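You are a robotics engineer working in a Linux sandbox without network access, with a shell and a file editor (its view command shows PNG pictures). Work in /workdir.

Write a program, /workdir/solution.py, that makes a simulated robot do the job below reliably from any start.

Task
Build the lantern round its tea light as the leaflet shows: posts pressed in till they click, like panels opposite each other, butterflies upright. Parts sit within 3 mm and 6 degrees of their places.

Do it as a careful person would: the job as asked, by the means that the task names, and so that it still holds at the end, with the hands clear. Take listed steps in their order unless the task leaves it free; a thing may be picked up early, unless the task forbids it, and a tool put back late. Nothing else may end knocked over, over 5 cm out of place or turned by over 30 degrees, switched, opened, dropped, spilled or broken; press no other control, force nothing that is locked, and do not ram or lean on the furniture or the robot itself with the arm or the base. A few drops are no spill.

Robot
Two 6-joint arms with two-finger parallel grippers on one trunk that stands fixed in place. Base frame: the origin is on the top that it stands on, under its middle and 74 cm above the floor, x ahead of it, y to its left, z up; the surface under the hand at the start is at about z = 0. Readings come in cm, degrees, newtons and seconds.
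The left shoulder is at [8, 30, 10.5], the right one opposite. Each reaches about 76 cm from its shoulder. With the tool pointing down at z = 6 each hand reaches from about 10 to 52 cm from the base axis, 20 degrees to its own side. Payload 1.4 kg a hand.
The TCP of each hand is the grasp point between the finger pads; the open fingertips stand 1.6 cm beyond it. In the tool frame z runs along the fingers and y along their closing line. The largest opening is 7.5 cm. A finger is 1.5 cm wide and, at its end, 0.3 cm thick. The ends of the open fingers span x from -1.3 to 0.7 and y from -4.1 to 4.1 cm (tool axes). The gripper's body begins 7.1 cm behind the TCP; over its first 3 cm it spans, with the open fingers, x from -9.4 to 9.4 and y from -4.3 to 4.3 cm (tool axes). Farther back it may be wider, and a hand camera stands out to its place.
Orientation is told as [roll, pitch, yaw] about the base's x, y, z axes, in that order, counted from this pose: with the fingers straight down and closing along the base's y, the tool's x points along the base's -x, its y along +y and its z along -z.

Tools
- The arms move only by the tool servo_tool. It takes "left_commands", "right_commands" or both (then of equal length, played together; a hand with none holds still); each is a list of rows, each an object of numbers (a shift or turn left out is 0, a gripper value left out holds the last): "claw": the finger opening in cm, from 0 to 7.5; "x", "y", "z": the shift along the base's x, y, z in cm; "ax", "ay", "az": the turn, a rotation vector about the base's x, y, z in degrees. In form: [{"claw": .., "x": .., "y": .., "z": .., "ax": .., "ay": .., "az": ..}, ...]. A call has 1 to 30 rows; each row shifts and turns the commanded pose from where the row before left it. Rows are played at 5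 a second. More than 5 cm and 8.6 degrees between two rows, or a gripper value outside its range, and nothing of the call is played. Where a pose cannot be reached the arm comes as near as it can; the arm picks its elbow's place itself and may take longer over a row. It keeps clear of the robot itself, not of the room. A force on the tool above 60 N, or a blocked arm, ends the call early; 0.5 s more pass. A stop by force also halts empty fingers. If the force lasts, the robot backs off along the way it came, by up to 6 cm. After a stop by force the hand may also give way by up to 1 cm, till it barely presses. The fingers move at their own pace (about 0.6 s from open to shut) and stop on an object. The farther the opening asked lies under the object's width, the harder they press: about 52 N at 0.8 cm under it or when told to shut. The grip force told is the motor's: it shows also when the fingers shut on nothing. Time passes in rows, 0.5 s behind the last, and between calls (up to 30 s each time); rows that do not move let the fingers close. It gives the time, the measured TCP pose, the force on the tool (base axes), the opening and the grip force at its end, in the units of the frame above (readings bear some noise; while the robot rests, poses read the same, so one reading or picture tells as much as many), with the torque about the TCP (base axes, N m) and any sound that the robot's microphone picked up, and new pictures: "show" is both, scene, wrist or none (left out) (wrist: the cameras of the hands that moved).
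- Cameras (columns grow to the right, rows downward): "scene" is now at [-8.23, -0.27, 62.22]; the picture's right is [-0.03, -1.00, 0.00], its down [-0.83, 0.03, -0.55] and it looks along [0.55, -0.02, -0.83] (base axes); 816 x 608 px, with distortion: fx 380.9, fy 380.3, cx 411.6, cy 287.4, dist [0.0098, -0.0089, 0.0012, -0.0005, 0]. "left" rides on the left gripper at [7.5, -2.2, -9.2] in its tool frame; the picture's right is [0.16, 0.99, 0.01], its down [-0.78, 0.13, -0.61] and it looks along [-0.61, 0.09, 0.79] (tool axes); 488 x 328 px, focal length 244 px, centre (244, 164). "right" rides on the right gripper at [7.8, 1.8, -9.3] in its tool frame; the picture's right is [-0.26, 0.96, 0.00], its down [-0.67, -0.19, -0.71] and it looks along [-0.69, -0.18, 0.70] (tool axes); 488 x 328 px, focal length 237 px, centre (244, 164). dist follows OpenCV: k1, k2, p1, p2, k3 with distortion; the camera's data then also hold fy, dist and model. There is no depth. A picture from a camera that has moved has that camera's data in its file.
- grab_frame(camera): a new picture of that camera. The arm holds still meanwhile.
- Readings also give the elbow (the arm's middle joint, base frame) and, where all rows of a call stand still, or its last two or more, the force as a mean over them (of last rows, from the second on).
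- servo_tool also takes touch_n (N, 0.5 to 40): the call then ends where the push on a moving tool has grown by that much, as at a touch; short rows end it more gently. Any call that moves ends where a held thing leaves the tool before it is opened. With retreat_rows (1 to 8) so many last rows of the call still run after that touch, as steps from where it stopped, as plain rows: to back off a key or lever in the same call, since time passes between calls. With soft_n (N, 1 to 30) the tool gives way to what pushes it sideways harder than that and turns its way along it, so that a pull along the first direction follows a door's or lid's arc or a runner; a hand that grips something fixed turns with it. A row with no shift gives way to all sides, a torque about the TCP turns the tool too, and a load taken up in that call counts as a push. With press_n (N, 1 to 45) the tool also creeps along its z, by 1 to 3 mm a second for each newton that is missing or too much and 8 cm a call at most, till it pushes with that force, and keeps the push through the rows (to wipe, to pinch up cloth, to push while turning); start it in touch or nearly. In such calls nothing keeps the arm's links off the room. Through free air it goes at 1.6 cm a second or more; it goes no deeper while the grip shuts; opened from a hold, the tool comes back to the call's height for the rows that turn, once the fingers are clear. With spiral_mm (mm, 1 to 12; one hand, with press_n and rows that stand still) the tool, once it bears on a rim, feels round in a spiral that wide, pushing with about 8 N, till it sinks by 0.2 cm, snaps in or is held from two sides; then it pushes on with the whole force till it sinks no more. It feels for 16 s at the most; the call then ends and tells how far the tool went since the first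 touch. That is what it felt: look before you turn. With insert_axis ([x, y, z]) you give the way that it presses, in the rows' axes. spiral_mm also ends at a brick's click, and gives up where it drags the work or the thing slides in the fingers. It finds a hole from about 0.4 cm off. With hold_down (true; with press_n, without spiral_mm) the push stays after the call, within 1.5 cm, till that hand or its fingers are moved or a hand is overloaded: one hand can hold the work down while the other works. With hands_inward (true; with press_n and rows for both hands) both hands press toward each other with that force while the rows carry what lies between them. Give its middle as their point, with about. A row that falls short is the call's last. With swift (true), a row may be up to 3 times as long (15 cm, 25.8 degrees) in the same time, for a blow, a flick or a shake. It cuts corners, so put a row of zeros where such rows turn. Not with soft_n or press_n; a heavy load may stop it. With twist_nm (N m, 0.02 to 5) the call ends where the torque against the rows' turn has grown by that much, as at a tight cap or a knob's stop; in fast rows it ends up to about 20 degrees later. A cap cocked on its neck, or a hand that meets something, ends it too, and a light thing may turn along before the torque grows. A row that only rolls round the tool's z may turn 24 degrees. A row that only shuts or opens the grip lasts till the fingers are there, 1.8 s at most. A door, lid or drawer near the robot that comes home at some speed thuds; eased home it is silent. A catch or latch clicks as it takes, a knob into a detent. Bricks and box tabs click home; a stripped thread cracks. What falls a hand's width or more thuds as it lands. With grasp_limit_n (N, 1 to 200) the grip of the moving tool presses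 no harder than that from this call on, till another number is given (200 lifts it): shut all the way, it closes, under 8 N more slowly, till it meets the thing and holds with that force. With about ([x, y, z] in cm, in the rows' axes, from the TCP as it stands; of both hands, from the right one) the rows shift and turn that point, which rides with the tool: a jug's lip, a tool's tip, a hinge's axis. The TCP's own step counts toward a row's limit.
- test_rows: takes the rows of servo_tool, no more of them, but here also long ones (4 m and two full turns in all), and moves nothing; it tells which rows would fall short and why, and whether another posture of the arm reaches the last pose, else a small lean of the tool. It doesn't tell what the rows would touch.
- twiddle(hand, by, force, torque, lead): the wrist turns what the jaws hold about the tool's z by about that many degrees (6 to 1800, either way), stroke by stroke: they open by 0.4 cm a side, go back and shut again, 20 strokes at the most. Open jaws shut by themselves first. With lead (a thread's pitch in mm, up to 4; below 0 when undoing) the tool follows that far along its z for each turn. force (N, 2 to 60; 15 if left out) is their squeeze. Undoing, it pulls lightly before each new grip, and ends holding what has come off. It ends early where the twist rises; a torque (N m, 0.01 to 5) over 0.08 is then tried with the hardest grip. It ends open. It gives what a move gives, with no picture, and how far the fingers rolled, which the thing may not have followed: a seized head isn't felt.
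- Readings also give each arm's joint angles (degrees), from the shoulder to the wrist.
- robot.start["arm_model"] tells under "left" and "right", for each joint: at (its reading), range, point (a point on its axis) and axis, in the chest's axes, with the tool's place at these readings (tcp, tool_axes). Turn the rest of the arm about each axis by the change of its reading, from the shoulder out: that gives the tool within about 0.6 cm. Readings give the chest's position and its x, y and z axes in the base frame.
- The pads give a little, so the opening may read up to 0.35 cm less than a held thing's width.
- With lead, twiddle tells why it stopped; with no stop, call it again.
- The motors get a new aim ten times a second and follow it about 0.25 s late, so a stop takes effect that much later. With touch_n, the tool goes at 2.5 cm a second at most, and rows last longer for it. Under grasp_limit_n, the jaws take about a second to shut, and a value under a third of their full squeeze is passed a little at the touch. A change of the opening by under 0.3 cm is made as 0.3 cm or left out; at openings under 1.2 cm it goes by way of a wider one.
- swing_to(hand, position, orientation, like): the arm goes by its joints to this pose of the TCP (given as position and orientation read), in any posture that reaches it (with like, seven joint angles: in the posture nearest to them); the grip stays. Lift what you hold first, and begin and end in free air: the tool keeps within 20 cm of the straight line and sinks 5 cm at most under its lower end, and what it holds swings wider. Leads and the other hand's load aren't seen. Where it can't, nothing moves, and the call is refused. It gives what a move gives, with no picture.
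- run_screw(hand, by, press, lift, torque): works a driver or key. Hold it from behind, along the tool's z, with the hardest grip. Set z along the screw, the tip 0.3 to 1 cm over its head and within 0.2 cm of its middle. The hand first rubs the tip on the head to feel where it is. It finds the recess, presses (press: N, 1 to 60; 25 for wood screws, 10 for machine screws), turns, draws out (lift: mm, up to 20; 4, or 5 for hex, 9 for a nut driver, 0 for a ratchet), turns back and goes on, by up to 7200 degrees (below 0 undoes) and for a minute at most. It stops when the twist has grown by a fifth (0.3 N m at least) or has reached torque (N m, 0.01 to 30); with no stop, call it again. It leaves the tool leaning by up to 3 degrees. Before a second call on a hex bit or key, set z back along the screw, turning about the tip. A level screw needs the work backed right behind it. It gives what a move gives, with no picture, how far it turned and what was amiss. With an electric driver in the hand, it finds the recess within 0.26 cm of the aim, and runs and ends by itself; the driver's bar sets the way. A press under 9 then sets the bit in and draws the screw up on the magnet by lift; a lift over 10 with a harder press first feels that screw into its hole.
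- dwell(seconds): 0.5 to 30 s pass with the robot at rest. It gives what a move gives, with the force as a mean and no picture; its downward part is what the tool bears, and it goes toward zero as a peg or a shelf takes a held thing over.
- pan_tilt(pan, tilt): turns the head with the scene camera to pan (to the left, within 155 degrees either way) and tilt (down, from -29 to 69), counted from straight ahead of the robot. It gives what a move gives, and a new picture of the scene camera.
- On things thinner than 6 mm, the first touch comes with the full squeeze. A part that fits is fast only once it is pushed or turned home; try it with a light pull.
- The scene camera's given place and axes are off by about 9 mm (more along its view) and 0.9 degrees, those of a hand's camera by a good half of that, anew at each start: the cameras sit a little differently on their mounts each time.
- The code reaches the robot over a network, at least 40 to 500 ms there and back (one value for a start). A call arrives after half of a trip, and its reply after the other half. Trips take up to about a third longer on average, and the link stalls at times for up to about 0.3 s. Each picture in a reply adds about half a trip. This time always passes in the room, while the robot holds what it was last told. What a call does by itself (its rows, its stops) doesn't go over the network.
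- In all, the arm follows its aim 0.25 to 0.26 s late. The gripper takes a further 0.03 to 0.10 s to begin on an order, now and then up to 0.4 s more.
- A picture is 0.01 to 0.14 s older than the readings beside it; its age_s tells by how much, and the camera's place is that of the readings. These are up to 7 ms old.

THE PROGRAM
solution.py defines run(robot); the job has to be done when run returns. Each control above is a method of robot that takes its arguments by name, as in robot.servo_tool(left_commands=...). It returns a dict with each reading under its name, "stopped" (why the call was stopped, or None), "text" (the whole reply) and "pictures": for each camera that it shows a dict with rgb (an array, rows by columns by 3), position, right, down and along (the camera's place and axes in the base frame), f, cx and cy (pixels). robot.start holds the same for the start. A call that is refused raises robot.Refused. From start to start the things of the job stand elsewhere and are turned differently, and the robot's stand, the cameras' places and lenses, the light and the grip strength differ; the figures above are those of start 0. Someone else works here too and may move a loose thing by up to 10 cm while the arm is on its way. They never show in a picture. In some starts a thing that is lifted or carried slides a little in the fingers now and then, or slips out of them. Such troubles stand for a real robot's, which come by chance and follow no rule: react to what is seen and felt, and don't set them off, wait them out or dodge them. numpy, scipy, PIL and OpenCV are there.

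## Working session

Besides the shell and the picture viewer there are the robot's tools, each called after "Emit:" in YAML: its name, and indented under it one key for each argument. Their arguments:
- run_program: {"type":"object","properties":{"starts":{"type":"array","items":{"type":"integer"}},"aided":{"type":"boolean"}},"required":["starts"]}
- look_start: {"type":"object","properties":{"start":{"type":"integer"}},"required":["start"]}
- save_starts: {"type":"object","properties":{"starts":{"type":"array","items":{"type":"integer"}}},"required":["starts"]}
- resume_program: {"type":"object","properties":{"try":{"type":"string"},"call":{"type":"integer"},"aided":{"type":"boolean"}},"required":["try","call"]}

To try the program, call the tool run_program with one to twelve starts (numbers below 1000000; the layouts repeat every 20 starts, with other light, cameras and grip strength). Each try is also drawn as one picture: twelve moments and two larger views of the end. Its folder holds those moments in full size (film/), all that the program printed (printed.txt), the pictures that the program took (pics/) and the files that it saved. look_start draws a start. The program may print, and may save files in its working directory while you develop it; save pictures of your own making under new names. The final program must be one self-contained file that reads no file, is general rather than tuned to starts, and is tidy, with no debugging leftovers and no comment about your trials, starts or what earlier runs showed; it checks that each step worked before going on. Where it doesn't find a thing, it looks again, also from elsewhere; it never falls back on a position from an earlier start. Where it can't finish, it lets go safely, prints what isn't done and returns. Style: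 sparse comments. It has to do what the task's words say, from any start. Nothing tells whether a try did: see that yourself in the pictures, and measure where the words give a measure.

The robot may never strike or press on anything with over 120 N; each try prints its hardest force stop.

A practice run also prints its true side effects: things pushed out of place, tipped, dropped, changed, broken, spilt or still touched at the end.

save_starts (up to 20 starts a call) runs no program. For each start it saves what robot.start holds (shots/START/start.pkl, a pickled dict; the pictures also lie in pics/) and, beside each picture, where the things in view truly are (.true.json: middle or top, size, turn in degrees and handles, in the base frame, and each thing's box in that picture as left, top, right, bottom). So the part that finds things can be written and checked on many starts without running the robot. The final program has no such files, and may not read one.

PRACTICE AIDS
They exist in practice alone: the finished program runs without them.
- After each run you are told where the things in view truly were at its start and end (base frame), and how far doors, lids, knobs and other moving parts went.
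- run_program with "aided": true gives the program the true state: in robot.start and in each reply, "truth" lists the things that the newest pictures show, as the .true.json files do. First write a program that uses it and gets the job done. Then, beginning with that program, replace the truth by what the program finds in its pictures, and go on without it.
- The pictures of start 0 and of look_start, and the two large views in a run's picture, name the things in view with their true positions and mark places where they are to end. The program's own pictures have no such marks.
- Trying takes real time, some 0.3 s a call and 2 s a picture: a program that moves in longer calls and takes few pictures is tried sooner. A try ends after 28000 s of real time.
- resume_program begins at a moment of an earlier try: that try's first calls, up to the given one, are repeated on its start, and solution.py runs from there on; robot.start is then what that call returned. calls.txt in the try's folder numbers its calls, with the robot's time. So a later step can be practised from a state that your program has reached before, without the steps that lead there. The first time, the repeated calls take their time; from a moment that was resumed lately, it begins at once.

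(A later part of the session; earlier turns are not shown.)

```bash
cd /workdir && cat src/things.py
```

```text
# ---------------------------------------------------------------- the things of the kit

BASE_TOP, SOCKET = 1.41, 3.64
POST_LENGTH, POST_HALF, PEG_LENGTH, PEG_HALF = 9.6, 0.648, 0.89, 0.36
POST_TOP = BASE_TOP + POST_LENGTH - PEG_LENGTH
PANEL_HALF = np.array([3.3, 0.1, 4.125])
EAVES, KNOB = 4.52, 0.95
PAD = np.array([-0.25, 0, 0.5])


def quartered(edges):
    return np.vstack([apply(upright([0, 0, 0], yaw), edges) for yaw in (0, 90, 180, 270)])


class Thing:
    """A rigid thing at pose T, k times its nominal size."""

    name, solids, turns, cell = "", (), (0,), 0.2
    spread = (0.5, 0.5, 0.002, 0.01, 0.01, 4)

    def __init__(self, T, k=1.0):
        self.T, self.k = T, k
        self.parts = []

    def edges(self, eye):
        """Pairs of a picture's feature and the edges that show in it, in the thing's frame."""
        return []

    def marks(self, eye):
        """Pairs of a feature and of points (brighter, darker) that tell the thing from afar."""
        marks = []
        for feature, edges in self.edges(eye):
            pairs = []
            for a, b, c in edges:
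                across = unit(c - a - unit(b - a) * ((c - a) @ unit(b - a))) * 1.6 * self.cell
                n = min(8, int(norm(b - a) / (5 * self.cell)) + 1)
                pairs += [[p + across, p - across] for p in np.linspace(a, b, 2 * n + 1)[1::2]]
            marks.append((feature, np.array(pairs)))
        return marks

    def boxes(self, margin=0.0, T=None):
        T = self.T if T is None else T
        return [(T @ shift(np.multiply(at, self.k)), np.multiply(half, self.k) + margin) for at, half in self.solids]

    def move(self, T):
        for part in self.parts:
            part.T = T @ inv(self.T) @ part.T
        self.T = T

    def scan(self, views, span, turns=None, count=1, T=None, tilts=((0, 0),)):
        """Slides and turns the thing about T; gives the best scores with their poses."""
        T, turns = self.T if T is None else T, self.turns if turns is None else turns
        n, planes = int(span / self.cell), {}
        poses = [pose(rot([*tilt, 0]) @ rot(Z * turn) @ T[:3, :3], T[:3, 3]) for turn in turns for tilt in tilts]
        marks = [[(view, feature, apply(P, pairs * self.k)) for view in views
                  for feature, pairs in self.marks(apply(inv(P), view.eye) / self.k)] for P in poses]
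        rim = 2 + int(max(np.abs(m[2] - T[:3, 3])[..., :2].max() for row in marks for m in row) / self.cell)
        ground = np.dstack([*np.mgrid[-n - rim:n + rim + 1, -n - rim:n + rim + 1], np.zeros((2 * (n + rim) + 1,) * 2)])

        def patch(view, feature, point):
            i, j, level = np.round((point - T[:3, 3]) / self.cell).astype(int)
            if (view, feature, level) not in planes:
                uv = view.project(T[:3, 3] + (ground + Z * level) * self.cell)
                clear = view.inside(uv) & (sample(view.hand, uv) < 0.5)
                planes[view, feature, level] = np.where(clear, sample(getattr(view, feature), uv), np.nan)
            return planes[view, feature, level][rim + i:rim + i + 2 * n + 1, rim + j:rim + j + 2 * n + 1]

        scores = np.zeros((len(poses), 2 * n + 1, 2 * n + 1), np.float32)
        for score, row in zip(scores, marks):
            for view, feature, pairs in row:
                for bright, dark in pairs:
                    d = np.nan_to_num(patch(view, feature, bright) - patch(view, feature, dark), copy=False)
                    score += d / (np.abs(d) + 20)
            score /= sum(len(m[2]) for m in row)
        best, found = scores.max(0), []
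        for _ in range(count):
            i, j = np.unravel_index(np.argmax(best), best.shape)
            found.append((best[i, j], shift(np.array([i - n, j - n, 0]) * self.cell) @ poses[scores[:, i, j].argmax()]))
            cv2.circle(best, (int(j), int(i)), 12, -1, -1)
        return found

    def fit(self, views, T=None, hiding=(), spread=None, reaches=(4, 3, 2, 1.5, 1.5), pivot=(0, 0, 0), scaling=1e-5):
        """Draws the thing's edges, begun at T, onto the pictures; the result holds the pose T and size k."""
        T, pivot = self.T if T is None else T, np.asarray(pivot, float)

        def place(x):
            return T @ shift(pivot) @ pose(rot(x[3:6]), x[:3]) @ shift(-pivot)

        sights = [Sight(view, lambda x, edges=edges: apply(place(x), edges * x[6]), getattr(view, feature),
                        lambda x: [*hiding, *self.boxes(-0.08, place(x))] + [
                            box for part in self.parts for box in part.boxes(-0.03, place(x) @ inv(self.T) @ part.T)])
                  for view in views for feature, edges in self.edges(apply(inv(T), view.eye) / self.k)]
        fit = Fit(sights, np.r_[np.zeros(6), self.k], [*(self.spread if spread is None else spread), scaling], reaches)
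        fit.T, fit.k = place(fit.x), fit.x[6]
        return fit


class Leaflet(Thing):
    name, turns, cell = "leaflet", range(-40, 41, 2), 0.5
    LEAN = pose(rot(Y * 29.5), [0, 0, 0])

    def edges(self, eye):
        edges = apply(self.LEAN, outline([[0, 20.2, 14], [0, 20.2, 0], [0, 0, 0], [0, -20.2, 0], [0, -20.2, 14]])[:4])
        return [("blue", edges), ("grey", edges)]

    def boxes(self, margin=0.0, T=None):
        return [((self.T if T is None else T) @ self.LEAN @ shift([5, 0, 15]), np.array([5, 22, 15]) + margin)]


class Lantern(Thing):
    name, turns = "base", range(0, 90, 4)
    solids = [([0, 0, BASE_TOP / 2], [5, 5, BASE_TOP / 2])]

    def edges(self, eye):
        posts = [inv(self.T) @ part.T for part in self.parts if isinstance(part, Post)]
        edges = [outline(CORNERS * 5 + Z * BASE_TOP)]
        edges += [outline(CORNERS * 0.39 + corner * SOCKET + Z * BASE_TOP, -1) for corner in CORNERS
                  if all(corner @ T[:3, 3] < SOCKET for T in posts)]
        return [("pale", np.vstack(edges))] + [("blue", apply(pose(T[:3, :3], T[:3, 3] / self.k), Post.TOP))
                                               for T in posts]


class Rack(Thing):
    name, turns, cell = "rack", range(0, 360, 4), 0.3
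    solids = [([0, 0, 0.6], [6.72, 8.44, 0.6]), ([-2.32, 0, 1.7], [3.9, 6.7, 0.5])]
    ROWS = (-6.05, -2.02, 2.02, 6.05)

    def edges(self, eye):
        return [("wood", silhouette(eye, shift(self.solids[0][0]), self.solids[0][1]))]

    def marks(self, eye):
        dyed = [[[x, y, 8.8], [4.56, y + x / 4, 1.2]] for y in self.ROWS for x in (-5.1, -3.2, -1.4, 0.5)]
        tops = [[[4.56, y, 9.96], [4.56 + x, y, 9.96]] for y in self.ROWS for x in (-1.2, 1.2)]
        return super().marks(eye) + [("dyed", np.array(dyed)), ("blue", np.array(tops))]

    def stock(self, view):
        """Notes its posts and panels; the two most teal of these are the butterfly panels."""
        slots = [self.T @ shift(np.array([-2.32, y, 9.3]) * self.k) for y in self.ROWS]
        band = np.linspace([-2.4, 0, -0.8], [2.4, 0, -0.8], 15)
        slots.sort(key=lambda T: np.median(sample(view.tint[..., 0], view.project(apply(T, band)))))
        self.parts = [Panel(T, self.k, colour) for T, colour in zip(slots, ("purple", "purple", "teal", "teal"))]
        self.parts += [Post(self.T @ shift(np.array([4.56, y, 9.96]) * self.k), self.k) for y in self.ROWS]


class Part(Thing):
    """A thing to be built in; T is at the middle of its top.

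    It meets its seat's mouth at rise above the seat, is dipped in by dip, and is in once it has sunk by bite.
    """

    height = width = opening = rise = dip = bite = 0.0
    squeeze, lift, likeness, glides = 200, 2.5, (0, 90, 180, 270), (0,)
    tilts, reaches = ((0, 0),), (4, 3, 2, 1.5, 1.5)
    leeway = (0.04, 0.04, 0.1, 0.4, 0.4, 0.4)
    slides, play = (0.04, 0.04, 0.2, 0.4, 2, 0.5), (0.2, 0.2, 0.2, 0.01, 0.01, 3)
    cue = np.zeros(3)

    @property
    def foot(self):
        return shift(-Z * self.height * self.k)

    def outline(self):
        return np.vstack([apply(T, box_points(half, 1.6)) for T, half in self.boxes(T=np.eye(4))])

    def held(self):
        """The model by which the hand's camera sees it between the fingers."""
        return self

    def pad(self, view, T):
        return apply(inv(T) @ view.tool, PAD)

    def swung(self, view):
        pad = self.pad(view, self.T)
        return [self.T @ shift(pad) @ pose(rot(Y * angle), 0) @ shift(-pad) for angle in range(-15, 16)]

    def slipped(self, view):
        return [T @ shift(Z * slide) for T in self.swung(view) for slide in np.arange(-2.1, 0.5, 0.15)]

    def settle(self, view, T, hiding):
        return self.fit([view], T, hiding, self.slides, pivot=self.pad(view, T))

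    def in_hand(self, view, hiding):
        """Fits it as it hangs between the pads, where it may have slid or swung from T."""
        sights = [Sight(view, lambda T, edges=edges: apply(T, edges * self.k), blur(getattr(view, feature), 1.2))
                  for feature, edges in self.edges(apply(inv(self.T), view.eye) / self.k)]
        for sight in sights:
            sight.lay(self.T)
        starts = sorted(self.slipped(view), key=lambda T: -sum(sight.support(T).sum() for sight in sights))
        kept = self.settle(view, self.T, hiding)
        moved = max((self.settle(view, T, hiding) for T in starts[:3]), key=lambda fit: fit.share)
        return moved if moved.share > kept.share + 0.025 else kept

    def spot(self, view, span, hiding):
        """Finds the part near where it is thought to be; tells whether it did."""
        start = upright(self.T[:3, 3], heading(self.T))
        score, T = self.scan([view], span, T=start, tilts=self.tilts)[0]
        fit = max((self.fit([view], T, hiding, reaches=self.reaches) for T in (T, self.T)), key=lambda f: f.share)
        trace("spot", self.name, score, fit.share, fit.count, gap(fit.T, self.T))
        if fit.share < 0.6 or fit.count < 15:
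            return False
        self.T = min((fit.T @ upright([0, 0, 0], yaw) for yaw in self.likeness), key=lambda T: norm(gap(T, self.T)))
        return True

    def confirm(self, view, hiding):
        """Tells whether the part still stands where it was seen, and refines that."""
        return self.spot(view, 1.3, hiding)


def pinch(at, lean, pad=PAD):
    return tool_pose(at, 0, lean) @ shift(np.negative(pad))


class Post(Part):
    name, turns, cell = "post", range(0, 90, 9), 0.07
    solids = [([0, 0, -POST_LENGTH / 2], [POST_HALF, POST_HALF, POST_LENGTH / 2])]
    height, width, opening, rise, dip, bite, lift = POST_LENGTH, 1.28, 2.8, PEG_LENGTH, 0.45, 0.25, 3.0
    spread, reaches = (0.3, 0.3, 0.002, 0.01, 0.01, 6), (2.5, 2, 1.5, 1.5)
    leeway, play, cue = (0.035, 0.035, 0.1, 0.6, 0.6, 0.8), (0.2, 0.2, 0.05, 0.01, 0.01, 3), -Z * 11
    TOP = quartered([[[0.64, 0.27, 0], [0.64, 0.64, 0], [0.3, 0.3, 0]], [[0.27, 0.64, 0], [0.64, 0.64, 0], [0.3, 0.3, 0]],
                     [[0.3, 0.27, 0], [0.64, 0.27, 0], [0.6, 0.6, 0]], [[0.27, 0.3, 0], [0.27, 0.64, 0], [0.6, 0.6, 0]],
                     [[0.3, -0.27, 0], [0.3, 0.27, 0], [0, 0, 0]]])

    def edges(self, eye):
        return [("blue", self.TOP)]

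    def confirm(self, view, hiding):
        flanks = Flanks(self.T, self.k).fit([view], None, hiding, reaches=(1.5,))
        trace("flanks", flanks.share, flanks.count)
        return super().confirm(view, hiding) or flanks.share > 0.6

    def held(self):
        return HeldPost(self.T, self.k)

    def grips(self):
        return [(abs(lean - 15) / 15 + (3 - depth) / 1.5, pinch(-Z * depth, lean))
                for lean in (5, 15, 22, 30, 38) for depth in (3, 2.2)]


class Flanks(Post):
    spread = (0.03, 0.03, 0.002, 0.3, 0.3, 0.5)

    def edges(self, eye):
        edges = silhouette(eye, shift(-Z * 3.5), [POST_HALF, POST_HALF, 3.5])
        return [("colour", edges[edges[:, 0, 2] != edges[:, 1, 2]])]


class HeldPost(Post):
    NOTCH = X * -0.27

    def edges(self, eye):
        o, p, end, neck = POST_HALF, PEG_HALF, -POST_LENGTH, PEG_LENGTH - POST_LENGTH
        near = [1 if eye[0] > 0 else -1, 1 if eye[1] > 0 else -1, 1]
        back = [-o, o, neck] if abs(eye[1]) > 1.5 * o else [o, o, neck + 2]
        lines = [(back, [o, o, neck], Y), ([o, o, neck], [o, p, neck], -Z), ([p, p, end + 0.4], [p, p, end], Y),
                 ([p, p, end], [p, -p, end], -Z), ([p, -p, end], [p, -p, end + 0.4], -Y),
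                 ([o, -0.26, neck], [o, -o, neck], -Z), ([o, -o, neck], [o, -o, neck + 1.5], -Y)]
        return [("pale", np.array([[a, b, a + 0.1 * out] for a, b, out in lines]) * near)]

    def crown(self, view):
        """Finds the top by the black mouths of the grooves that face the fingers."""
        z = np.arange(self.pad(view, self.T)[2] - 0.8, 1.5, 0.015)
        strips = [[self.NOTCH + Y * s * y for y in (0.36, 0.42, 0.48)] for s in (1, -1)] + z[:, None, None, None] * Z
        light = sample(view.light, view.project(apply(self.T, strips * self.k))).mean(2)
        drops = light[:-6] - light[6:]
        first = np.argmax(drops.min(1) + 0.1 * drops.max(1))
        beyond = light[first:first + 22].mean(1)
        notch = self.NOTCH + Z * z[first + np.argmax(beyond < beyond.min() + 0.2 * np.ptp(beyond))]
        self.rim = np.cross(apply(self.T, notch * self.k) - view.eye, self.T[:3, 1])
        return self.topped(view, self.T, self.T[:3, 2])

    def topped(self, view, T, way):
        """Moves T along a way till its top lies where the picture shows it."""
        return shift(way * (self.rim @ (view.eye - apply(T, self.NOTCH * self.k))) / (self.rim @ way)) @ T

    def slipped(self, view):
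        self.crown(view)
        return [self.topped(view, T, T[:3, 2]) for T in self.swung(view)]

    def settle(self, view, T, hiding):
        T = self.topped(view, T, T[:3, 2])
        fit = self.fit([view], T, hiding, (0.01, 0.04, 0.01, 0.4, 2, 0.5), pivot=self.pad(view, T))
        fit.T = self.topped(view, fit.T, (fit.T @ self.foot)[:3, 3] - view.eye)
        return fit


class Panel(Part):
    turns, cell, likeness, glides = range(-8, 9, 2), 0.1, (0, 180), (0, 0.7, 1.4, 2.1, 2.8, 3.5)
    solids = [(-Z * PANEL_HALF, PANEL_HALF)]
    height, width, opening, rise, dip, bite = 2 * PANEL_HALF[2], 0.2, 1.6, POST_TOP - BASE_TOP, 0.7, 0.5
    spread, play = (0.3, 0.3, 0.002, 3, 0.01, 3), (0.04, 0.2, 0.3, 1, 0.3, 2)
    cue = np.array([-3.6, 0, -8.9])

    def __init__(self, T, k, colour):
        super().__init__(T, k)
        self.colour, self.name = colour, colour + " panel"

    def edges(self, eye):
        return [(self.colour, silhouette(eye, shift(-Z * PANEL_HALF), PANEL_HALF))]

    def grips(self):
        return [(abs(lean - 10) / 15 + abs(depth - 3.2) / 2 + abs(along) / 3, pinch([along, 0, -depth], lean))
                for lean in (-32, -22, -10, 2, 10, 16, 22, 29, 36, 44, 52) for depth in (2.2, 3.2, 4.4)
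                for along in (-2.2, -1.2, 0)]


class TeaLight(Part):
    name, likeness, likely = "tea light", range(0, 360, 6), 0.55
    solids = [([0, 0, -0.75], [1.5, 1.5, 0.75])]
    height, width, opening, rise, dip, bite, squeeze = 1.5, 3.6, 5.2, 0.5, 0.4, 0.22, 8
    spread, leeway = (0.5, 0.5, 0.6, 0.01, 0.01, 0.01), (0.05, 0.05, 0.12, 1, 1, 5)
    slides = (0.1, 0.04, 0.1, 0.4, 2, 0.01)

    def edges(self, eye):
        return [("blue", outline(circle(1.79, 0, 20)))]

    def marks(self, eye):
        rim = super().marks(eye)[0][1]
        return [("blue", rim), ("grey", rim), ("pale", rim * [[0.4], [1.05]])]

    def held(self):
        return ShadedTeaLight(self.T, self.k)

    def grips(self):
        return [(abs(lean - 3) / 8, pinch(-Z * 0.9 * self.k, lean, (0, 0, 1.6)))
                for lean in (-37, -31, -24, -16, -7, 3, 12, 22, 30, 35, 39, 42)]


class ShadedTeaLight(TeaLight):
    def edges(self, eye):
        return [("colour", outline(circle(1.79, 0, 20)))]


class Roof(Part):
    name, turns, likely = "roof", range(0, 90, 6), 0.42
    solids = [([0, 0, -4.93], [4.71, 4.71, 0.42]), ([0, 0, -4], [3.1, 3.1, 0.55]), ([0, 0, -2.9], [1.44, 1.44, 0.53]),
              ([0, 0, -1.1], [0.95, 0.95, 1.1])]
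    height, width, opening, rise, dip, bite = 5.36, 1.85, 3.8, 0.74, 0.55, 0.33
    spread, reaches = (0.5, 0.5, 0.7, 4, 4, 4), (7, 5, 4, 3, 2, 1.5)
    tilts = [(a, b) for a in range(-10, 11, 5) for b in range(-10, 11, 5) if a * a + b * b < 150]
    leeway, slides, play = (0.04, 0.04, 0.12, 0.5, 0.5, 0.5), (0.2, 0.1, 0.2, 2, 3, 2), spread
    SLOPE = unit([3.265, 0, -2.15])
    DOTS = np.array([[2.59, y, 1.396 - EAVES] for y in (-1.15, 0, 1.15)])

    def edges(self, eye):
        eaves, top, ring = CORNERS * 4.71 - Z * EAVES, CORNERS * 1.445 + Z * (2.15 - EAVES), circle(0.25, 0, 8)
        dots = np.vstack([outline(dot + ring[:, :1] * self.SLOPE + ring[:, 1:2] * Y, -1) for dot in self.DOTS])
        frame = np.vstack([outline(eaves), outline(top), np.stack([eaves, top, 0 * top], 1)])
        return [("colour", frame), ("pale", quartered(dots))]

    def marks(self, eye):
        side = unit(np.cross(eye, Z))
        disc = circle(1, 0, 12)[:, :2] @ [side, unit(np.cross(eye, side))]
        knob = np.stack([0.45 * disc, 1.45 * disc], 1) - Z * KNOB
        eaves = quartered([[[4.1, y, 0.4 - EAVES], [5.5, y, -EAVES]] for y in (-3.3, -1.1, 1.1, 3.3)])
        marks = [("teal", knob), ("pale", knob[:, ::-1]), ("grey", eaves)]
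        dots = quartered([[dot + 0.65 * s * self.SLOPE, dot] for dot in self.DOTS for s in (1, -1)])
        return marks + [("pale", dots)] * int(norm(eye) < 45)

    def grips(self):
        return [(abs(lean - 10) / 10, pinch(-Z * KNOB * self.k, lean, (-0.25, 0, 0.7))) for lean in (-8, 2, 10, 18, 27, 36)]
```

```bash
cd /workdir && cat src/arm.py src/dev.py
```

```text
# ---------------------------------------------------------------- moving an arm


class Failed(Exception):
    """A step that did not work."""


def box_points(half, step):
    axes = [np.linspace(-h, h, int(np.ceil(2 * h / step)) + 1) for h in half]
    return np.stack(np.meshgrid(*axes), -1).reshape(-1, 3)


def hand_points(opening):
    points = []
    for z in (1.6, 1.0, 0.4, -0.3, -1.1, -2, -3, -4.2, -5.6):
        back = -0.45 - 0.87 * (1.6 - z)
        thick = np.interp(z, [-5, -1.24, 1.6], [2.3, 0.73, 0.28])
        points += [[x, s * (opening / 2 + y), z] for x in np.linspace(back, 0.55, 2 + int(-back))
                   for y in (0, thick) for s in (1, -1)]
    return np.vstack([points, box_points([9.4, 4.3, 0], 1.5) - Z * 7.1,
                      box_points([10.2, 5, 1.2], 3.5) + [0.8, 0, -11.3]])


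def clearance(points, boxes):
    least = np.full(len(points), 99.0)
    for T, half in boxes:
        d = np.abs(apply(inv(T), points)) - half
        least = np.minimum(least, norm(np.maximum(d, 0)) + np.minimum(d.max(1), 0))
    return least


class Arm:
    """Drives one arm by its joints, allowing for their friction."""

    DRAG = np.array([0.35, 0.75, 0.9, 0.7, 0.7, 0.7])
    BREAKAWAY = np.array([1.2, 1.7, 1.9, 1.2, 1.0, 1.3])
    YIELD = np.array([0.45, 0.8, 0.8, 0.45, 0.45, 0.45])
    STIFFNESS = np.array([80.0, 80, 80, 10, 10, 10])
    SUBSETS = (np.arange(1, 64)[:, None] >> np.arange(6)) % 2 > 0

    def __init__(self, robot, hand, mat):
        self.robot, self.hand, self.side, self.mat = robot, hand, SIDE[hand], mat
        read = read_pose(robot.start, hand)
        self.lens = View(robot.grab_frame(camera=hand)["pictures"][hand])
        self.model = Calibration(self.side, inv(read) @ self.lens.told)
        self.q = self.aim = inverse(self.side, read)
        self.lead = np.outer([-1, 1], self.DRAG)
        self.breakaway = np.outer([1, 1], self.BREAKAWAY)
        self.claw, self.load, self.adrift = 7.5, np.zeros((0, 3)), True
        self.heard = ""
        self.note(robot.start)

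    @property
    def tool(self):
        return self.model.tool(self.q)

    @property
    def slack(self):
        """The command that leaves every joint where it is."""
        return self.q + self.lead.mean(0)

    def rates(self, point):
        """How a point of the tool moves and turns with each joint."""
        return (carry(self.tool[:3, :3] @ point) @ np.kron(np.eye(2), self.model.stand[:3, :3])
                @ jacobian(self.side, self.q + self.model.x[:6]))

    def frames(self, points, margin):
        """Whether points given in the tool's frame fall within the hand camera's picture."""
        self.lens.T = self.model.mount
        return self.lens.inside(self.lens.project(points), margin).all()

    def note(self, reply, way=()):
        q = inverse(self.side, read_pose(reply, self.hand))
        q = np.delete(reply[self.hand + "_joint angles"], 2) if q is None else q
        for step in np.diff([self.q, *way[:-1], q], axis=0):
            self.model.moved(step)
        self.q, self.reply = q, reply
        self.opening = reply[self.hand + "_opening"]
        self.force = np.array(reply.get(self.hand + "_mean force", reply[self.hand + "_force"]))
        self.heard += reply["text"].lower()

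    def play(self, aims, way=(), **options):
        """Plays joint commands, a row each (more where one is too long); tells whether all ran."""
        rows, steps = [], []
        for a, b in zip([self.aim, *aims], aims):
            g = gap(forward(self.side, b), forward(self.side, a))
            n = int(max(norm(g[:3]) / 4.5, norm(g[3:]) / 8)) + 1
            between = np.linspace(a, b, n + 1)
            for p, q in zip(between, between[1:]):
                g = gap(forward(self.side, q), forward(self.side, p))
                rows.append(dict(zip(("x", "y", "z", "ax", "ay", "az", "claw"), map(float, [*g, self.claw]))))
                steps.append(q)
        for k in range(0, len(rows), 30):
            reply = self.robot.servo_tool(**{self.hand + "_commands": rows[k:k + 30]}, **options)
            if reply["stopped"] or "out of reach" in reply["text"]:
                trace("STOP", reply["text"])
                self.note(reply)
                self.aim, self.adrift = self.slack, True
                return False
            self.aim = steps[k:k + 30][-1]
        self.note(reply, way)
        return True

    def follow(self, way, **options):
        """Goes through the joint angles, each joint's command leading by what its friction takes."""
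        way = np.array(way)
        speed = np.diff([self.q, *way], axis=0)
        sense = np.clip(speed / 0.05, -1, 1) * (np.ptp([self.q, *way], axis=0) > 0.25)
        aims = way + self.lead.mean(0) + sense * np.diff(self.lead, axis=0)[0] / 2
        if not self.play([*aims, aims[-1]], way, **options):
            return False
        last = speed[-4:]
        for j in np.nonzero((np.abs(last.sum(0)) > 1.5) & (np.abs(sense[-4:].mean(0)) > 0.99))[0]:
            k = int(last[-1, j] > 0)
            self.lead[k, j] += 0.3 * np.clip(self.aim[j] - self.q[j] - self.lead[k, j], -0.5, 0.5)
        return True

    def anchor(self):
        """Makes the robot's own command known again; for free air only."""
        T = forward(self.side, self.aim)
        angles = Rotation.from_matrix(T[:3, :3] @ DOWN).as_euler("xyz", degrees=True)
        self.note(self.robot.swing_to(hand=self.hand, position=T[:3, 3].tolist(), orientation=angles.tolist(),
                                      like=np.insert(self.aim, 2, 0).tolist()))
        self.adrift = False

    def room(self, q, boxes, opening=None, laden=True):
        """The least distance between the boxes and the arm with its load."""
        places, _, T = chain(self.side, q + self.model.x[:6])
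        opening = max(self.opening, self.claw) if opening is None else opening
        hand = np.vstack([hand_points(opening)] + [self.load] * laden)
        points = apply(T, hand)
        limbs = np.vstack([np.linspace(places[2], places[3], 7), places[4], apply(T, [-4.4, 0, -12.5])])
        far = clearance(apply(self.model.stand, np.vstack([points, limbs])), boxes)
        far[len(points):] -= 4.5
        trunk = np.vstack([np.linspace(places[1], places[2], 12)[:-2], places[0] - Z * 3, places[0] - Z * 8])
        body, camera = points[hand[:, 0] < 1.5], apply(T, self.model.told_mount[:3, 3] + [0.3, 0, -2.8])
        return min(far.min(), norm(body[:, None] - trunk).min() - 5.7, norm(camera - trunk).min() - 6.9)

    def boxes(self):
        places, turns, T = chain(self.side, self.q + self.model.x[:6])
        boxes = [(T @ shift([0.5, 0, -10]), [10, 4.5, 3]), (T @ shift([-4.4, 0, -15]), [3.5, 3.5, 5]),
                 (T @ shift([-3, 0, -3.5]), [3.6, 2 + self.opening / 2, 3.6]), (shift(places[0] - Z * 3), [4.3, 4.3, 7.5])]
        for a, b in zip(places[1:4], places[2:5]):
            axes = np.array([unit(b - a), turns[1], np.cross(unit(b - a), turns[1])]).T
            boxes.append((pose(axes, (a + b) / 2), [norm(b - a) / 2 + 3, 4, 5]))
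        return [(self.model.stand @ T, np.array(half)) for T, half in boxes]

    def spaced(self, stops):
        way = []
        for a, b in zip(stops, stops[1:]):
            g = np.abs(jacobian(self.side, (a + b) / 2) @ (b - a))
            n = int(max(norm(g[:3]) / 2.0, norm(g[3:]) / 6, np.abs(b - a).max() / 6)) + 1
            way += list(np.linspace(a, b, n + 1)[1:])
        return way

    def route(self, goal, boxes):
        """The shortest of some raised and drawn-in ways that keeps clear of the boxes."""
        ends = [self.room(q, boxes) for q in (self.q, goal)]
        tips = [forward(self.side, q)[:3, 3] for q in (self.q, goal)]
        lifts = [np.array([0, -up - back, 1.2 * back, -0.3 * back, 0, 0])
                 for up in (0, 6, 13, 22, 34) for back in (0, 12, 25, -15)]
        ways = [[self.q, self.q + a, goal + b, goal] for a in lifts for b in lifts]
        best = (-99.0, None)
        for stops in sorted(ways, key=lambda w: np.abs(np.diff(w, axis=0))[:, 1:3].sum() + norm(w[1] - w[0])
                            + norm(w[3] - w[2])):
            if min(map(joint_room, stops[1:3])) < min(2, joint_room(self.q)):
                continue
            way, worst = self.spaced([q for q, p in zip(stops, [None] + stops) if p is None or norm(q - p) > 0]), 0.0
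            for q in way:
                tip = forward(self.side, q)[:3, 3]
                need = min(2.0, *(end - 0.3 + 0.1 * norm(tip - p) for end, p in zip(ends, tips)))
                worst = min(worst, self.room(q, boxes) - need)
                if worst < best[0]:
                    break
            if worst >= 0:
                return way
            best = max(best, (worst, way), key=lambda b: b[0])
        if best[0] < -1.0:
            raise Failed(f"the {self.hand} arm has no clear way")
        return best[1]

    def reach(self, T):
        q = None if T is None else self.model.joints(T)
        if joint_room(q) < 0.5:
            raise Failed(f"a pose is out of the {self.hand} arm's reach")
        return q

    def travel(self, T, boxes):
        if self.adrift:
            self.anchor()
        goal = self.reach(T)
        way = [self.q] + self.route(goal, boxes)
        easing = [goal + (way[-2] - goal) * share for share in (0.45, 0.15, 0)]
        if not self.follow(way[1:-1] + easing):
            raise Failed(f"the {self.hand} arm was stopped on its way")

    def line(self, T, step=0.6, **options):
        start = self.tool
        g = gap(T, start)
        n = int(max(norm(g[:3]) / step, norm(g[3:]) / 3)) + 2
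        drift = self.q - self.reach(start) if joint_room(self.q) > 1 else 0
        return self.follow([self.reach(nudge(start, g * k / n)) + drift for k in range(1, n + 1)], **options)

    def tap(self, dq):
        """Moves joints by a fraction of a degree, with a brief push that just breaks them loose."""
        before, rest, at = self.q, self.slack, ((dq > 0).astype(int), np.arange(6))
        dq = np.clip(dq, -0.8, 0.8)
        push = np.sign(dq) * self.breakaway[at] + dq / self.YIELD
        self.play([rest, rest + push, rest + dq, rest + dq])
        went = (self.q - before) * np.sign(dq)
        short = np.where(went < 0.025, np.abs(dq) + 0.08, np.abs(dq) - went) * (dq != 0)
        self.breakaway[at] = np.clip(self.breakaway[at] + 0.5 * short / self.YIELD, 0.4, 3.0)

    def trim(self, T, point, leeway, taps=14):
        """Taps till the tool's point is as at T, within the leeway (3 shifts, 3 turns); tells if it is."""
        for k in range(taps + 1):
            miss = gap(T @ shift(point), self.tool @ shift(point)) / leeway
            if np.abs(miss).max() < 1 or k == taps:
                return np.abs(miss).max() < 1
            J = self.rates(point) / np.array(leeway)[:, None]
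            plans = [np.linalg.solve((J * s).T @ (J * s) + 0.3 * np.eye(6), (J * s).T @ miss) for s in self.SUBSETS]
            self.tap(min(plans, key=lambda dq: np.sum((miss - J @ dq) ** 2) + np.sum(
                (J * (0.08 * self.YIELD * (dq != 0) + 0.15 * np.abs(dq))) ** 2)))

    def nod(self, angles):
        """Moves the shoulder alone, so that friction holds the other joints exactly where they are."""
        rest = self.slack
        return self.play([rest + np.eye(6)[1] * angle for angle in angles])

    def bear(self, q, point, force):
        """Aims so far beyond q that the tool's point pushes straight down with that force."""
        torque = -np.degrees(self.rates(point)[2]) / 100 * force
        aim = q + self.lead.mean(0) + np.degrees(torque / self.STIFFNESS)
        aim = np.clip(aim, LOW + 0.3, HIGH - 0.3)
        done = self.play([*np.linspace(self.aim, aim, 4)[1:], aim, aim])
        trace_push(self, force)
        return done

    def relax(self):
        self.play(list(np.linspace(self.aim, self.slack, 4)[1:]))

    def grip(self, opening, force=200):
        self.claw = opening
        self.play([self.slack] * 7, grasp_limit_n=force)

    def look(self, landmark=None):
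        self.play([self.slack], show="wrist")
        view = View(self.reply["pictures"][self.hand])
        if self.model.fixes < 4 and not len(self.load):
            self.model.see_fingers(view, self.opening)
        view.T, view.tool = self.model.mount, np.eye(4)
        view.hand = hand_mask(view, self.opening)
        self.model.place(view, self.q, self.mat, landmark)
        trace_view(self, view)
        return view




import pickle,time,traceback
np.set_printoptions(linewidth=250,suppress=True,precision=2)
LOG=[];OUT=[None];PUSH=[];JOB=[None]
def trace(*a):
    if OUT[0]: print(*[round(float(x),2) if isinstance(x,(float,np.floating)) else x for x in a],file=OUT[0],flush=True)
_vi=View.__init__
def _init(self,p): _vi(self,p);self.pic=p
View.__init__=_init
_bi=Bench.__init__
def _binit(self,r): JOB[0]=self;_bi(self,r)
Bench.__init__=_binit
def trace_view(arm,v):
    j=JOB[0];th=[(type(t).__name__,t.name,t.T.copy(),t.k,w.name) for w in j.things for t in (w,*w.parts)]
    o=dict(pic=v.pic,T=v.T,things=th,hold=getattr(j,'hold',None),located=v.located)
    if arm: o.update(hand=arm.hand,mount=arm.model.mount,open=arm.opening,q=arm.q,truth=arm.reply.get('truth'))
    LOG.append(o);trace('view',len(LOG)-1,arm.hand if arm else 'scene',v.located,arm.reply['t'] if arm else '')
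def trace_push(arm,f):
    PUSH.append((arm.side,arm.aim,arm.q,arm.force,arm.reply[arm.hand+'_moment'],f))
    trace('push',f,arm.force,arm.tool[:3,3],[l for l in arm.reply['text'].split('\n') if l.startswith('heard')])
_run=run
def run(robot):
    OUT[0]=open('out.txt','w');t=time.process_time()
    try: _run(robot)
    except Exception: trace(traceback.format_exc());print(traceback.format_exc()[-150:])
    finally: trace('cpu',time.process_time()-t);pickle.dump(LOG,open('log.pkl','wb'));pickle.dump(PUSH,open('push.pkl','wb'))
```

```bash
cd /workdir && cat src/fit.py src/calib.py
```

```text
# ---------------------------------------------------------------- fitting edge models

CORNERS = np.array([[1.0, 1, 0], [-1, 1, 0], [-1, -1, 0], [1, -1, 0]])


def outline(points, sign=1):
    """Edges round a face, each as: one end, the other end, a point on its brighter side."""
    a = np.asarray(points, float)
    b = np.roll(a, -1, 0)
    return np.stack([a, b, (a + b) / 2 + sign * 0.1 * unit(a.mean(0) - (a + b) / 2)], 1)


def circle(radius, z, count=16):
    a = np.arange(count) * 2 * np.pi / count
    return np.stack([radius * np.cos(a), radius * np.sin(a), np.full(count, z)], 1)


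def behind(eye, points, boxes):
    """Which points a box (its pose, its half sizes) hides from the eye."""
    hidden = np.zeros(len(points), bool)
    for T, half in boxes:
        e, p = apply(inv(T), eye), apply(inv(T), points)
        d = np.where(np.abs(p - e) < 1e-9, 1e-9, p - e)
        a, b = (-np.asarray(half) - e) / d, (np.asarray(half) - e) / d
        enter, leave = np.minimum(a, b).max(1), np.maximum(a, b).min(1)
        hidden |= (enter < leave) & (enter < 0.998) & (leave > 0)
    return hidden


class Sight:
    """The edges of a model (a function of its parameters) as one view should show them."""

    def __init__(self, view, edges, image, boxes=None, contrast=6.0):
        self.view, self.edges, self.image = view, edges, image
        self.boxes, self.contrast = boxes, contrast

    def points(self, x):
        edges = self.edges(x)[self.edge]
        return edges[:, 0] + self.along[:, None] * (edges[:, 1] - edges[:, 0])

    def lay(self, x):
        view = self.view
        ends = view.project(self.edges(x))
        counts = np.clip(np.round(norm(ends[:, 1] - ends[:, 0]) / 2.0 - 0.5), 1, 40).astype(int)
        self.edge = np.repeat(np.arange(len(ends)), counts)
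        self.along = np.concatenate([(np.arange(n) + 1) / (n + 1) for n in counts])
        normal = unit(ends[:, 1] - ends[:, 0])[:, ::-1] * [1, -1]
        normal *= np.where(((ends[:, 2] - ends[:, 0]) * normal).sum(1) < 0, -1, 1)[:, None]
        points = self.points(x)
        uv = view.project(points)
        keep = view.shows(points)
        if self.boxes:
            keep &= ~behind(view.eye, points, self.boxes(x))
        self.edge, self.along, self.uv = self.edge[keep], self.along[keep], uv[keep]
        self.normal = normal[self.edge]

    def slopes(self, uv, normal):
        d = sample(self.image, uv + 0.7 * normal) - sample(self.image, uv - 0.7 * normal)
        return d if self.image.ndim == 2 else norm(d)

    def support(self, x):
        s = self.slopes(self.view.project(self.points(x)), self.normal)
        return s / (np.abs(s) + 2 * self.contrast)

    def match(self, x, reach):
        self.lay(x)
        steps = np.arange(-np.ceil(2 * reach) - 1, np.ceil(2 * reach) + 2) / 2
        normal = self.normal[:, None]
        s = self.slopes(self.uv[:, None] + steps[:, None] * normal, normal)
        before, here, after = s[:, :-2], s[:, 1:-1], s[:, 2:]
        peaks = (here >= before) & (here > after) & (here > self.contrast)
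        score = peaks * np.sqrt(np.abs(here)) * np.exp(-0.5 * (steps[1:-1] / reach) ** 2)
        at = np.arange(len(s)), np.argmax(score, 1)
        fine = 0.25 * (after - before)[at] / np.maximum((2 * here - before - after)[at], 1e-6)
        self.found = self.uv + (steps[1:-1][at[1]] + np.clip(fine, -0.5, 0.5))[:, None] * self.normal
        self.weight = peaks[at] * np.abs(here[at]) / (np.abs(here[at]) + self.contrast)

    def misses(self, x):
        return ((self.view.project(self.points(x)) - self.found) * self.normal).sum(1)


class Fit:
    """Draws a model's edges onto those in the pictures; x is held to its start by the given spread."""

    def __init__(self, sights, x, spread, reaches=(5, 3, 2, 1.5), prior=None):
        x = np.array(x, float)
        prior = x.copy() if prior is None else np.asarray(prior, float)
        n = len(x)
        hold = np.r_[spread, [0.4] * len(sights)] ** -2.0
        bleed = np.zeros(len(sights))
        for reach in reaches:
            rows, misses = [], []
            for k, s in enumerate(sights):
                s.match(x, reach)
                r = s.misses(x)
                J = np.zeros((len(r), len(hold)))
                for i in range(n):
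                    J[:, i] = (s.misses(x + 1e-3 * np.eye(n)[i]) - r) / 1e-3
                J[:, n + k] = s.image.ndim == 2
                rows.append(J)
                misses.append(r)
            J, r0 = np.vstack(rows), np.concatenate(misses)
            weight = np.concatenate([s.weight for s in sights])
            step = np.r_[np.zeros(n), bleed]
            for width in (0.8, 0.6, 0.45, 0.35):
                r = r0 + J @ step
                w = 3 * weight / (1 + (r / (width * reach)) ** 2) ** 2
                H = (J.T * w) @ J + np.diag(hold)
                step -= np.linalg.solve(H, (J.T * w) @ r + hold * (step + np.r_[x - prior, 0 * bleed]))
            x, bleed = x + step[:n], step[n:]
        good = (weight > 0) & (np.abs(r0 + J @ step) < 0.8)
        for s, part in zip(sights, np.split(good, np.cumsum([len(m) for m in misses]))):
            s.good = part
        self.x, self.cover = x, np.linalg.inv(H)[:n, :n]
        self.count, self.share = int(good.sum()), good.sum() / (len(good) + 3)


def silhouette(eye, T, half):
    """The edges that bound a box as the eye sees it, each with the box's middle as third point."""
    e, edges = apply(inv(T), eye), []
    for a, b, c in ((0, 1, 2), (1, 2, 0), (2, 0, 1)):
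        for sb, sc in CORNERS[:, :2]:
            if (sb * e[b] > half[b]) != (sc * e[c] > half[c]):
                p = np.zeros((3, 3))
                p[:2, a], p[:2, b], p[:2, c] = (half[a], -half[a]), sb * half[b], sc * half[c]
                edges.append(p)
    return apply(T, np.array(edges))


# ---------------------------------------------------------------- where an arm truly is


def read_pose(reply, hand):
    R = Rotation.from_euler("xyz", reply[hand + "_orientation"], degrees=True).as_matrix()
    return pose(R @ DOWN, reply[hand + "_position"])


def carry(arm):
    """How a small shift and turn look from a point that lies arm away."""
    A = np.eye(6)
    A[:3, 3:] = np.radians(np.cross(np.eye(3), arm)).T
    return A


def finger_edges(opening):
    edges = []
    for s in (1, -1):
        tip, knee, root, nail, heel, back = np.array(
            [[0.51, 0.28, 1.53], [0.587, 0.734, -1.24], [0.59, 2.313, -5], [0.51, 0, 1.53],
             [-0.85, 0.02, 1.14], [-4.46, 0.21, -3]]) * [1, s, 1] + Y * s * opening / 2
        edges += [[tip, knee, tip + Y * s], [knee, root, knee + Y * s], [nail, tip, tip + Z]]
        edges += [[heel, back, heel - Y * s]] * (opening > 2.5)
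    return np.array(edges)


def hand_mask(view, opening):
    mask = np.zeros((view.h, view.w), np.uint8)
    blade = np.array([[0.55, 0, 1.6], [0.55, 0.3, 1.6], [-0.5, 0, 1.6], [0.6, 0.75, -1.2], [-7.5, 0.4, -7], [0.6, 0, -7]])
    heel = np.array([[0.6, 0.75, -1.2], [0.6, 2.4, -5], [0.7, 2.7, -7.2], [0.6, 0, -7], [0.6, 0, -1.2]])
    parts = [part * [1, s, 1] + Y * s * opening / 2 for part in (blade, heel) for s in (1, -1)]
    for part in parts + [[[0.9, y, z] for y in (-6.5, 6.5) for z in (-6.7, -12)]]:
        cv2.fillConvexPoly(mask, cv2.convexHull(view.project(apply(view.tool, part)).round().astype(np.int32)), 1)
    return grow(mask, 2).astype(np.float32)


class Calibration:
    """Joint offsets, camera mount, stand and wrist sag, filtered from the hand camera's true poses."""

    SPREAD = np.r_[1.5, 0.6, 0.7, 3, 3, 3, [0.6] * 3, [0.4] * 3, 2.5, 2.5, 1, 0.3, 0.6, 1.5, 0.012, 0.012]
    SLOP = np.array([0.1, 0.05, 0.05, 0.1, 0.1, 0.08])

    def __init__(self, side, mount):
        self.side, self.told_mount = side, mount
        self.x = np.r_[np.zeros(16), -0.9, 0, 0.035, 0.05]
        self.P = np.diag(self.SPREAD ** 2)
        self.play, self.backlash = np.zeros(6), np.array([0.14, 0.05, 0.03, 0.03, 0.08, 0.08])
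        self.local = np.zeros((3, 6))
        self.fixes = 0

    @property
    def mount(self):
        return nudge(self.told_mount, self.x[6:12])

    @property
    def stand(self):
        return pose(rot(self.x[15:18]), self.x[12:15])

    def see_fingers(self, view, opening):
        """Learns the camera's mount from the fingers' outline; tells whether it was seen."""
        kept, view.T = view.T, np.eye(4)
        grey = view.colour.mean(2)
        x = self.x[6:12].copy()

        def edges(m):
            return apply(inv(nudge(self.told_mount, m)), finger_edges(opening))

        rough = Sight(view, edges, blur(np.minimum(grey, 115), 2.0))
        rough.lay(x)
        steps = np.mgrid[-10:11, -10:11, -10:11].reshape(3, -1).T * 0.17
        uv = view.project(rough.points(x)[::2] - (steps @ self.told_mount[:3, :3])[:, None])
        x[:3] += steps[np.argmax(rough.slopes(uv, rough.normal[::2]).sum(1))]
        fit = Fit([Sight(view, lambda m: edges(np.r_[m, x[3:]]), grey)], x[:3], [1] * 3, (4, 2))
        fit = Fit([Sight(view, edges, grey)], np.r_[fit.x, x[3:]], [1] * 6, (2, 1.5, 1.5))
        view.T = kept
        if fit.share < 0.7:
            return False
        gain = self.P[:, 6:12] @ np.linalg.inv(self.P[6:12, 6:12] + 4 * fit.cover + np.eye(6) * 0.03 ** 2)
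        self.x += gain @ (fit.x - self.x[6:12])
        self.P -= gain @ self.P[6:12]
        return True

    def moved(self, dq):
        self.play = np.clip(self.play - dq, -self.backlash, self.backlash)

    def learn_backlash(self, q, surprise):
        flank = self.play / self.backlash
        if norm(q - self.local[0]) < 6:
            crossed = flank - self.local[2]
            trace("play", crossed, surprise, self.backlash)
            self.backlash = np.clip(self.backlash + crossed * np.clip(surprise, -0.4, 0.4) / 12, 0.01, 0.3)
            self.play = flank * self.backlash

    def levers(self, q):
        places, turns, T = chain(self.side, q)
        return (turns * np.cross(apply(T, [-3, 0, -11]) - places, -Z)).sum(1)[3:5]

    def offsets(self, q, local=True):
        d = self.x[:6] + self.play
        d[3:5] += self.x[18:] * self.levers(q)
        return d + local * self.local[1] * np.exp(-(norm(q - self.local[0]) / 40) ** 2)

    def tool(self, q, local=True):
        return self.stand @ forward(self.side, q + self.offsets(q, local))

    def joints(self, T):
        q = inverse(self.side, inv(self.stand) @ T)
        return None if q is None else q - self.offsets(q - self.x[:6])

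    def camera(self, q):
        """The camera's pose and how it changes with the unknowns."""
        tool = self.tool(q, False)
        T = tool @ self.mount
        J = np.zeros((6, 20))
        J[:, :6] = (carry(T[:3, 3] - tool[:3, 3]) @ np.kron(np.eye(2), self.stand[:3, :3])
                    @ jacobian(self.side, q + self.offsets(q, False)))
        J[:, 6:12] = np.kron(np.eye(2), tool[:3, :3])
        J[:, 12:18] = carry(T[:3, 3] - self.x[12:15])
        J[:, 18:] = J[:, 3:5] * self.levers(q)
        return T, J

    def place(self, view, q, mat, landmark=None):
        """Gives the view its true pose and learns from it; tells whether the grid was read."""
        T, J = self.camera(q)
        slop = (J[:, :6] * self.SLOP ** 2) @ J[:, :6].T + np.eye(6) * 0.025 ** 2
        view.T = T
        grid, found = Grid(view), None
        leans = [(0, 0)] + [(a, b) for a in (-4, 4) for b in (-4, 4)] * (self.fixes < 3)
        for a, b in leans:
            found = grid.locate(inv(mat) @ nudge(T, np.r_[0, 0, 0, a, b, 0]))
            if found is not None:
                break
        view.located = False
        if found is not None:
            turn = np.kron(np.eye(2), mat[:3, :3])
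            seen, noise = mat @ found[0], turn @ np.linalg.inv(found[1] + np.eye(6)) @ turn.T
            view.T, view.tool = seen, seen @ inv(self.mount)
            cells = landmark(view) if landmark else np.zeros(3)
            if cells is not None:
                seen = shift(cells) @ seen
                e = gap(seen, T)
                view.located = e @ np.linalg.solve(J @ self.P @ J.T + slop + noise, e) < 150
        if view.located:
            before = self.x.copy()
            doubt = max(1.0, e @ np.linalg.solve(J @ self.P @ J.T + slop + noise, e) / 10) ** 2
            doubt *= 1 if norm(q - self.local[0]) > 10 else 30
            for _ in range(3):
                gain = self.P @ J.T @ np.linalg.inv(J @ self.P @ J.T + doubt * (slop + noise))
                self.x = before + gain @ (gap(seen, T) + J @ (self.x - before))
                T, J = self.camera(q)
            keep = np.eye(20) - gain @ J
            self.P = keep @ self.P @ keep.T + doubt * gain @ (slop + noise) @ gain.T
            T = nudge(T, slop @ np.linalg.solve(slop + noise, gap(seen, T)))
            true = inverse(self.side, inv(self.stand) @ T @ inv(self.mount))
            if true is not None:
                self.learn_backlash(q, true - q - self.offsets(q))
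                self.local = np.array([q, true - q - self.offsets(q, False), self.play / self.backlash])
            self.fixes += 1
        view.tool = self.tool(q)
        view.T = view.tool @ self.mount
        return view.located
```

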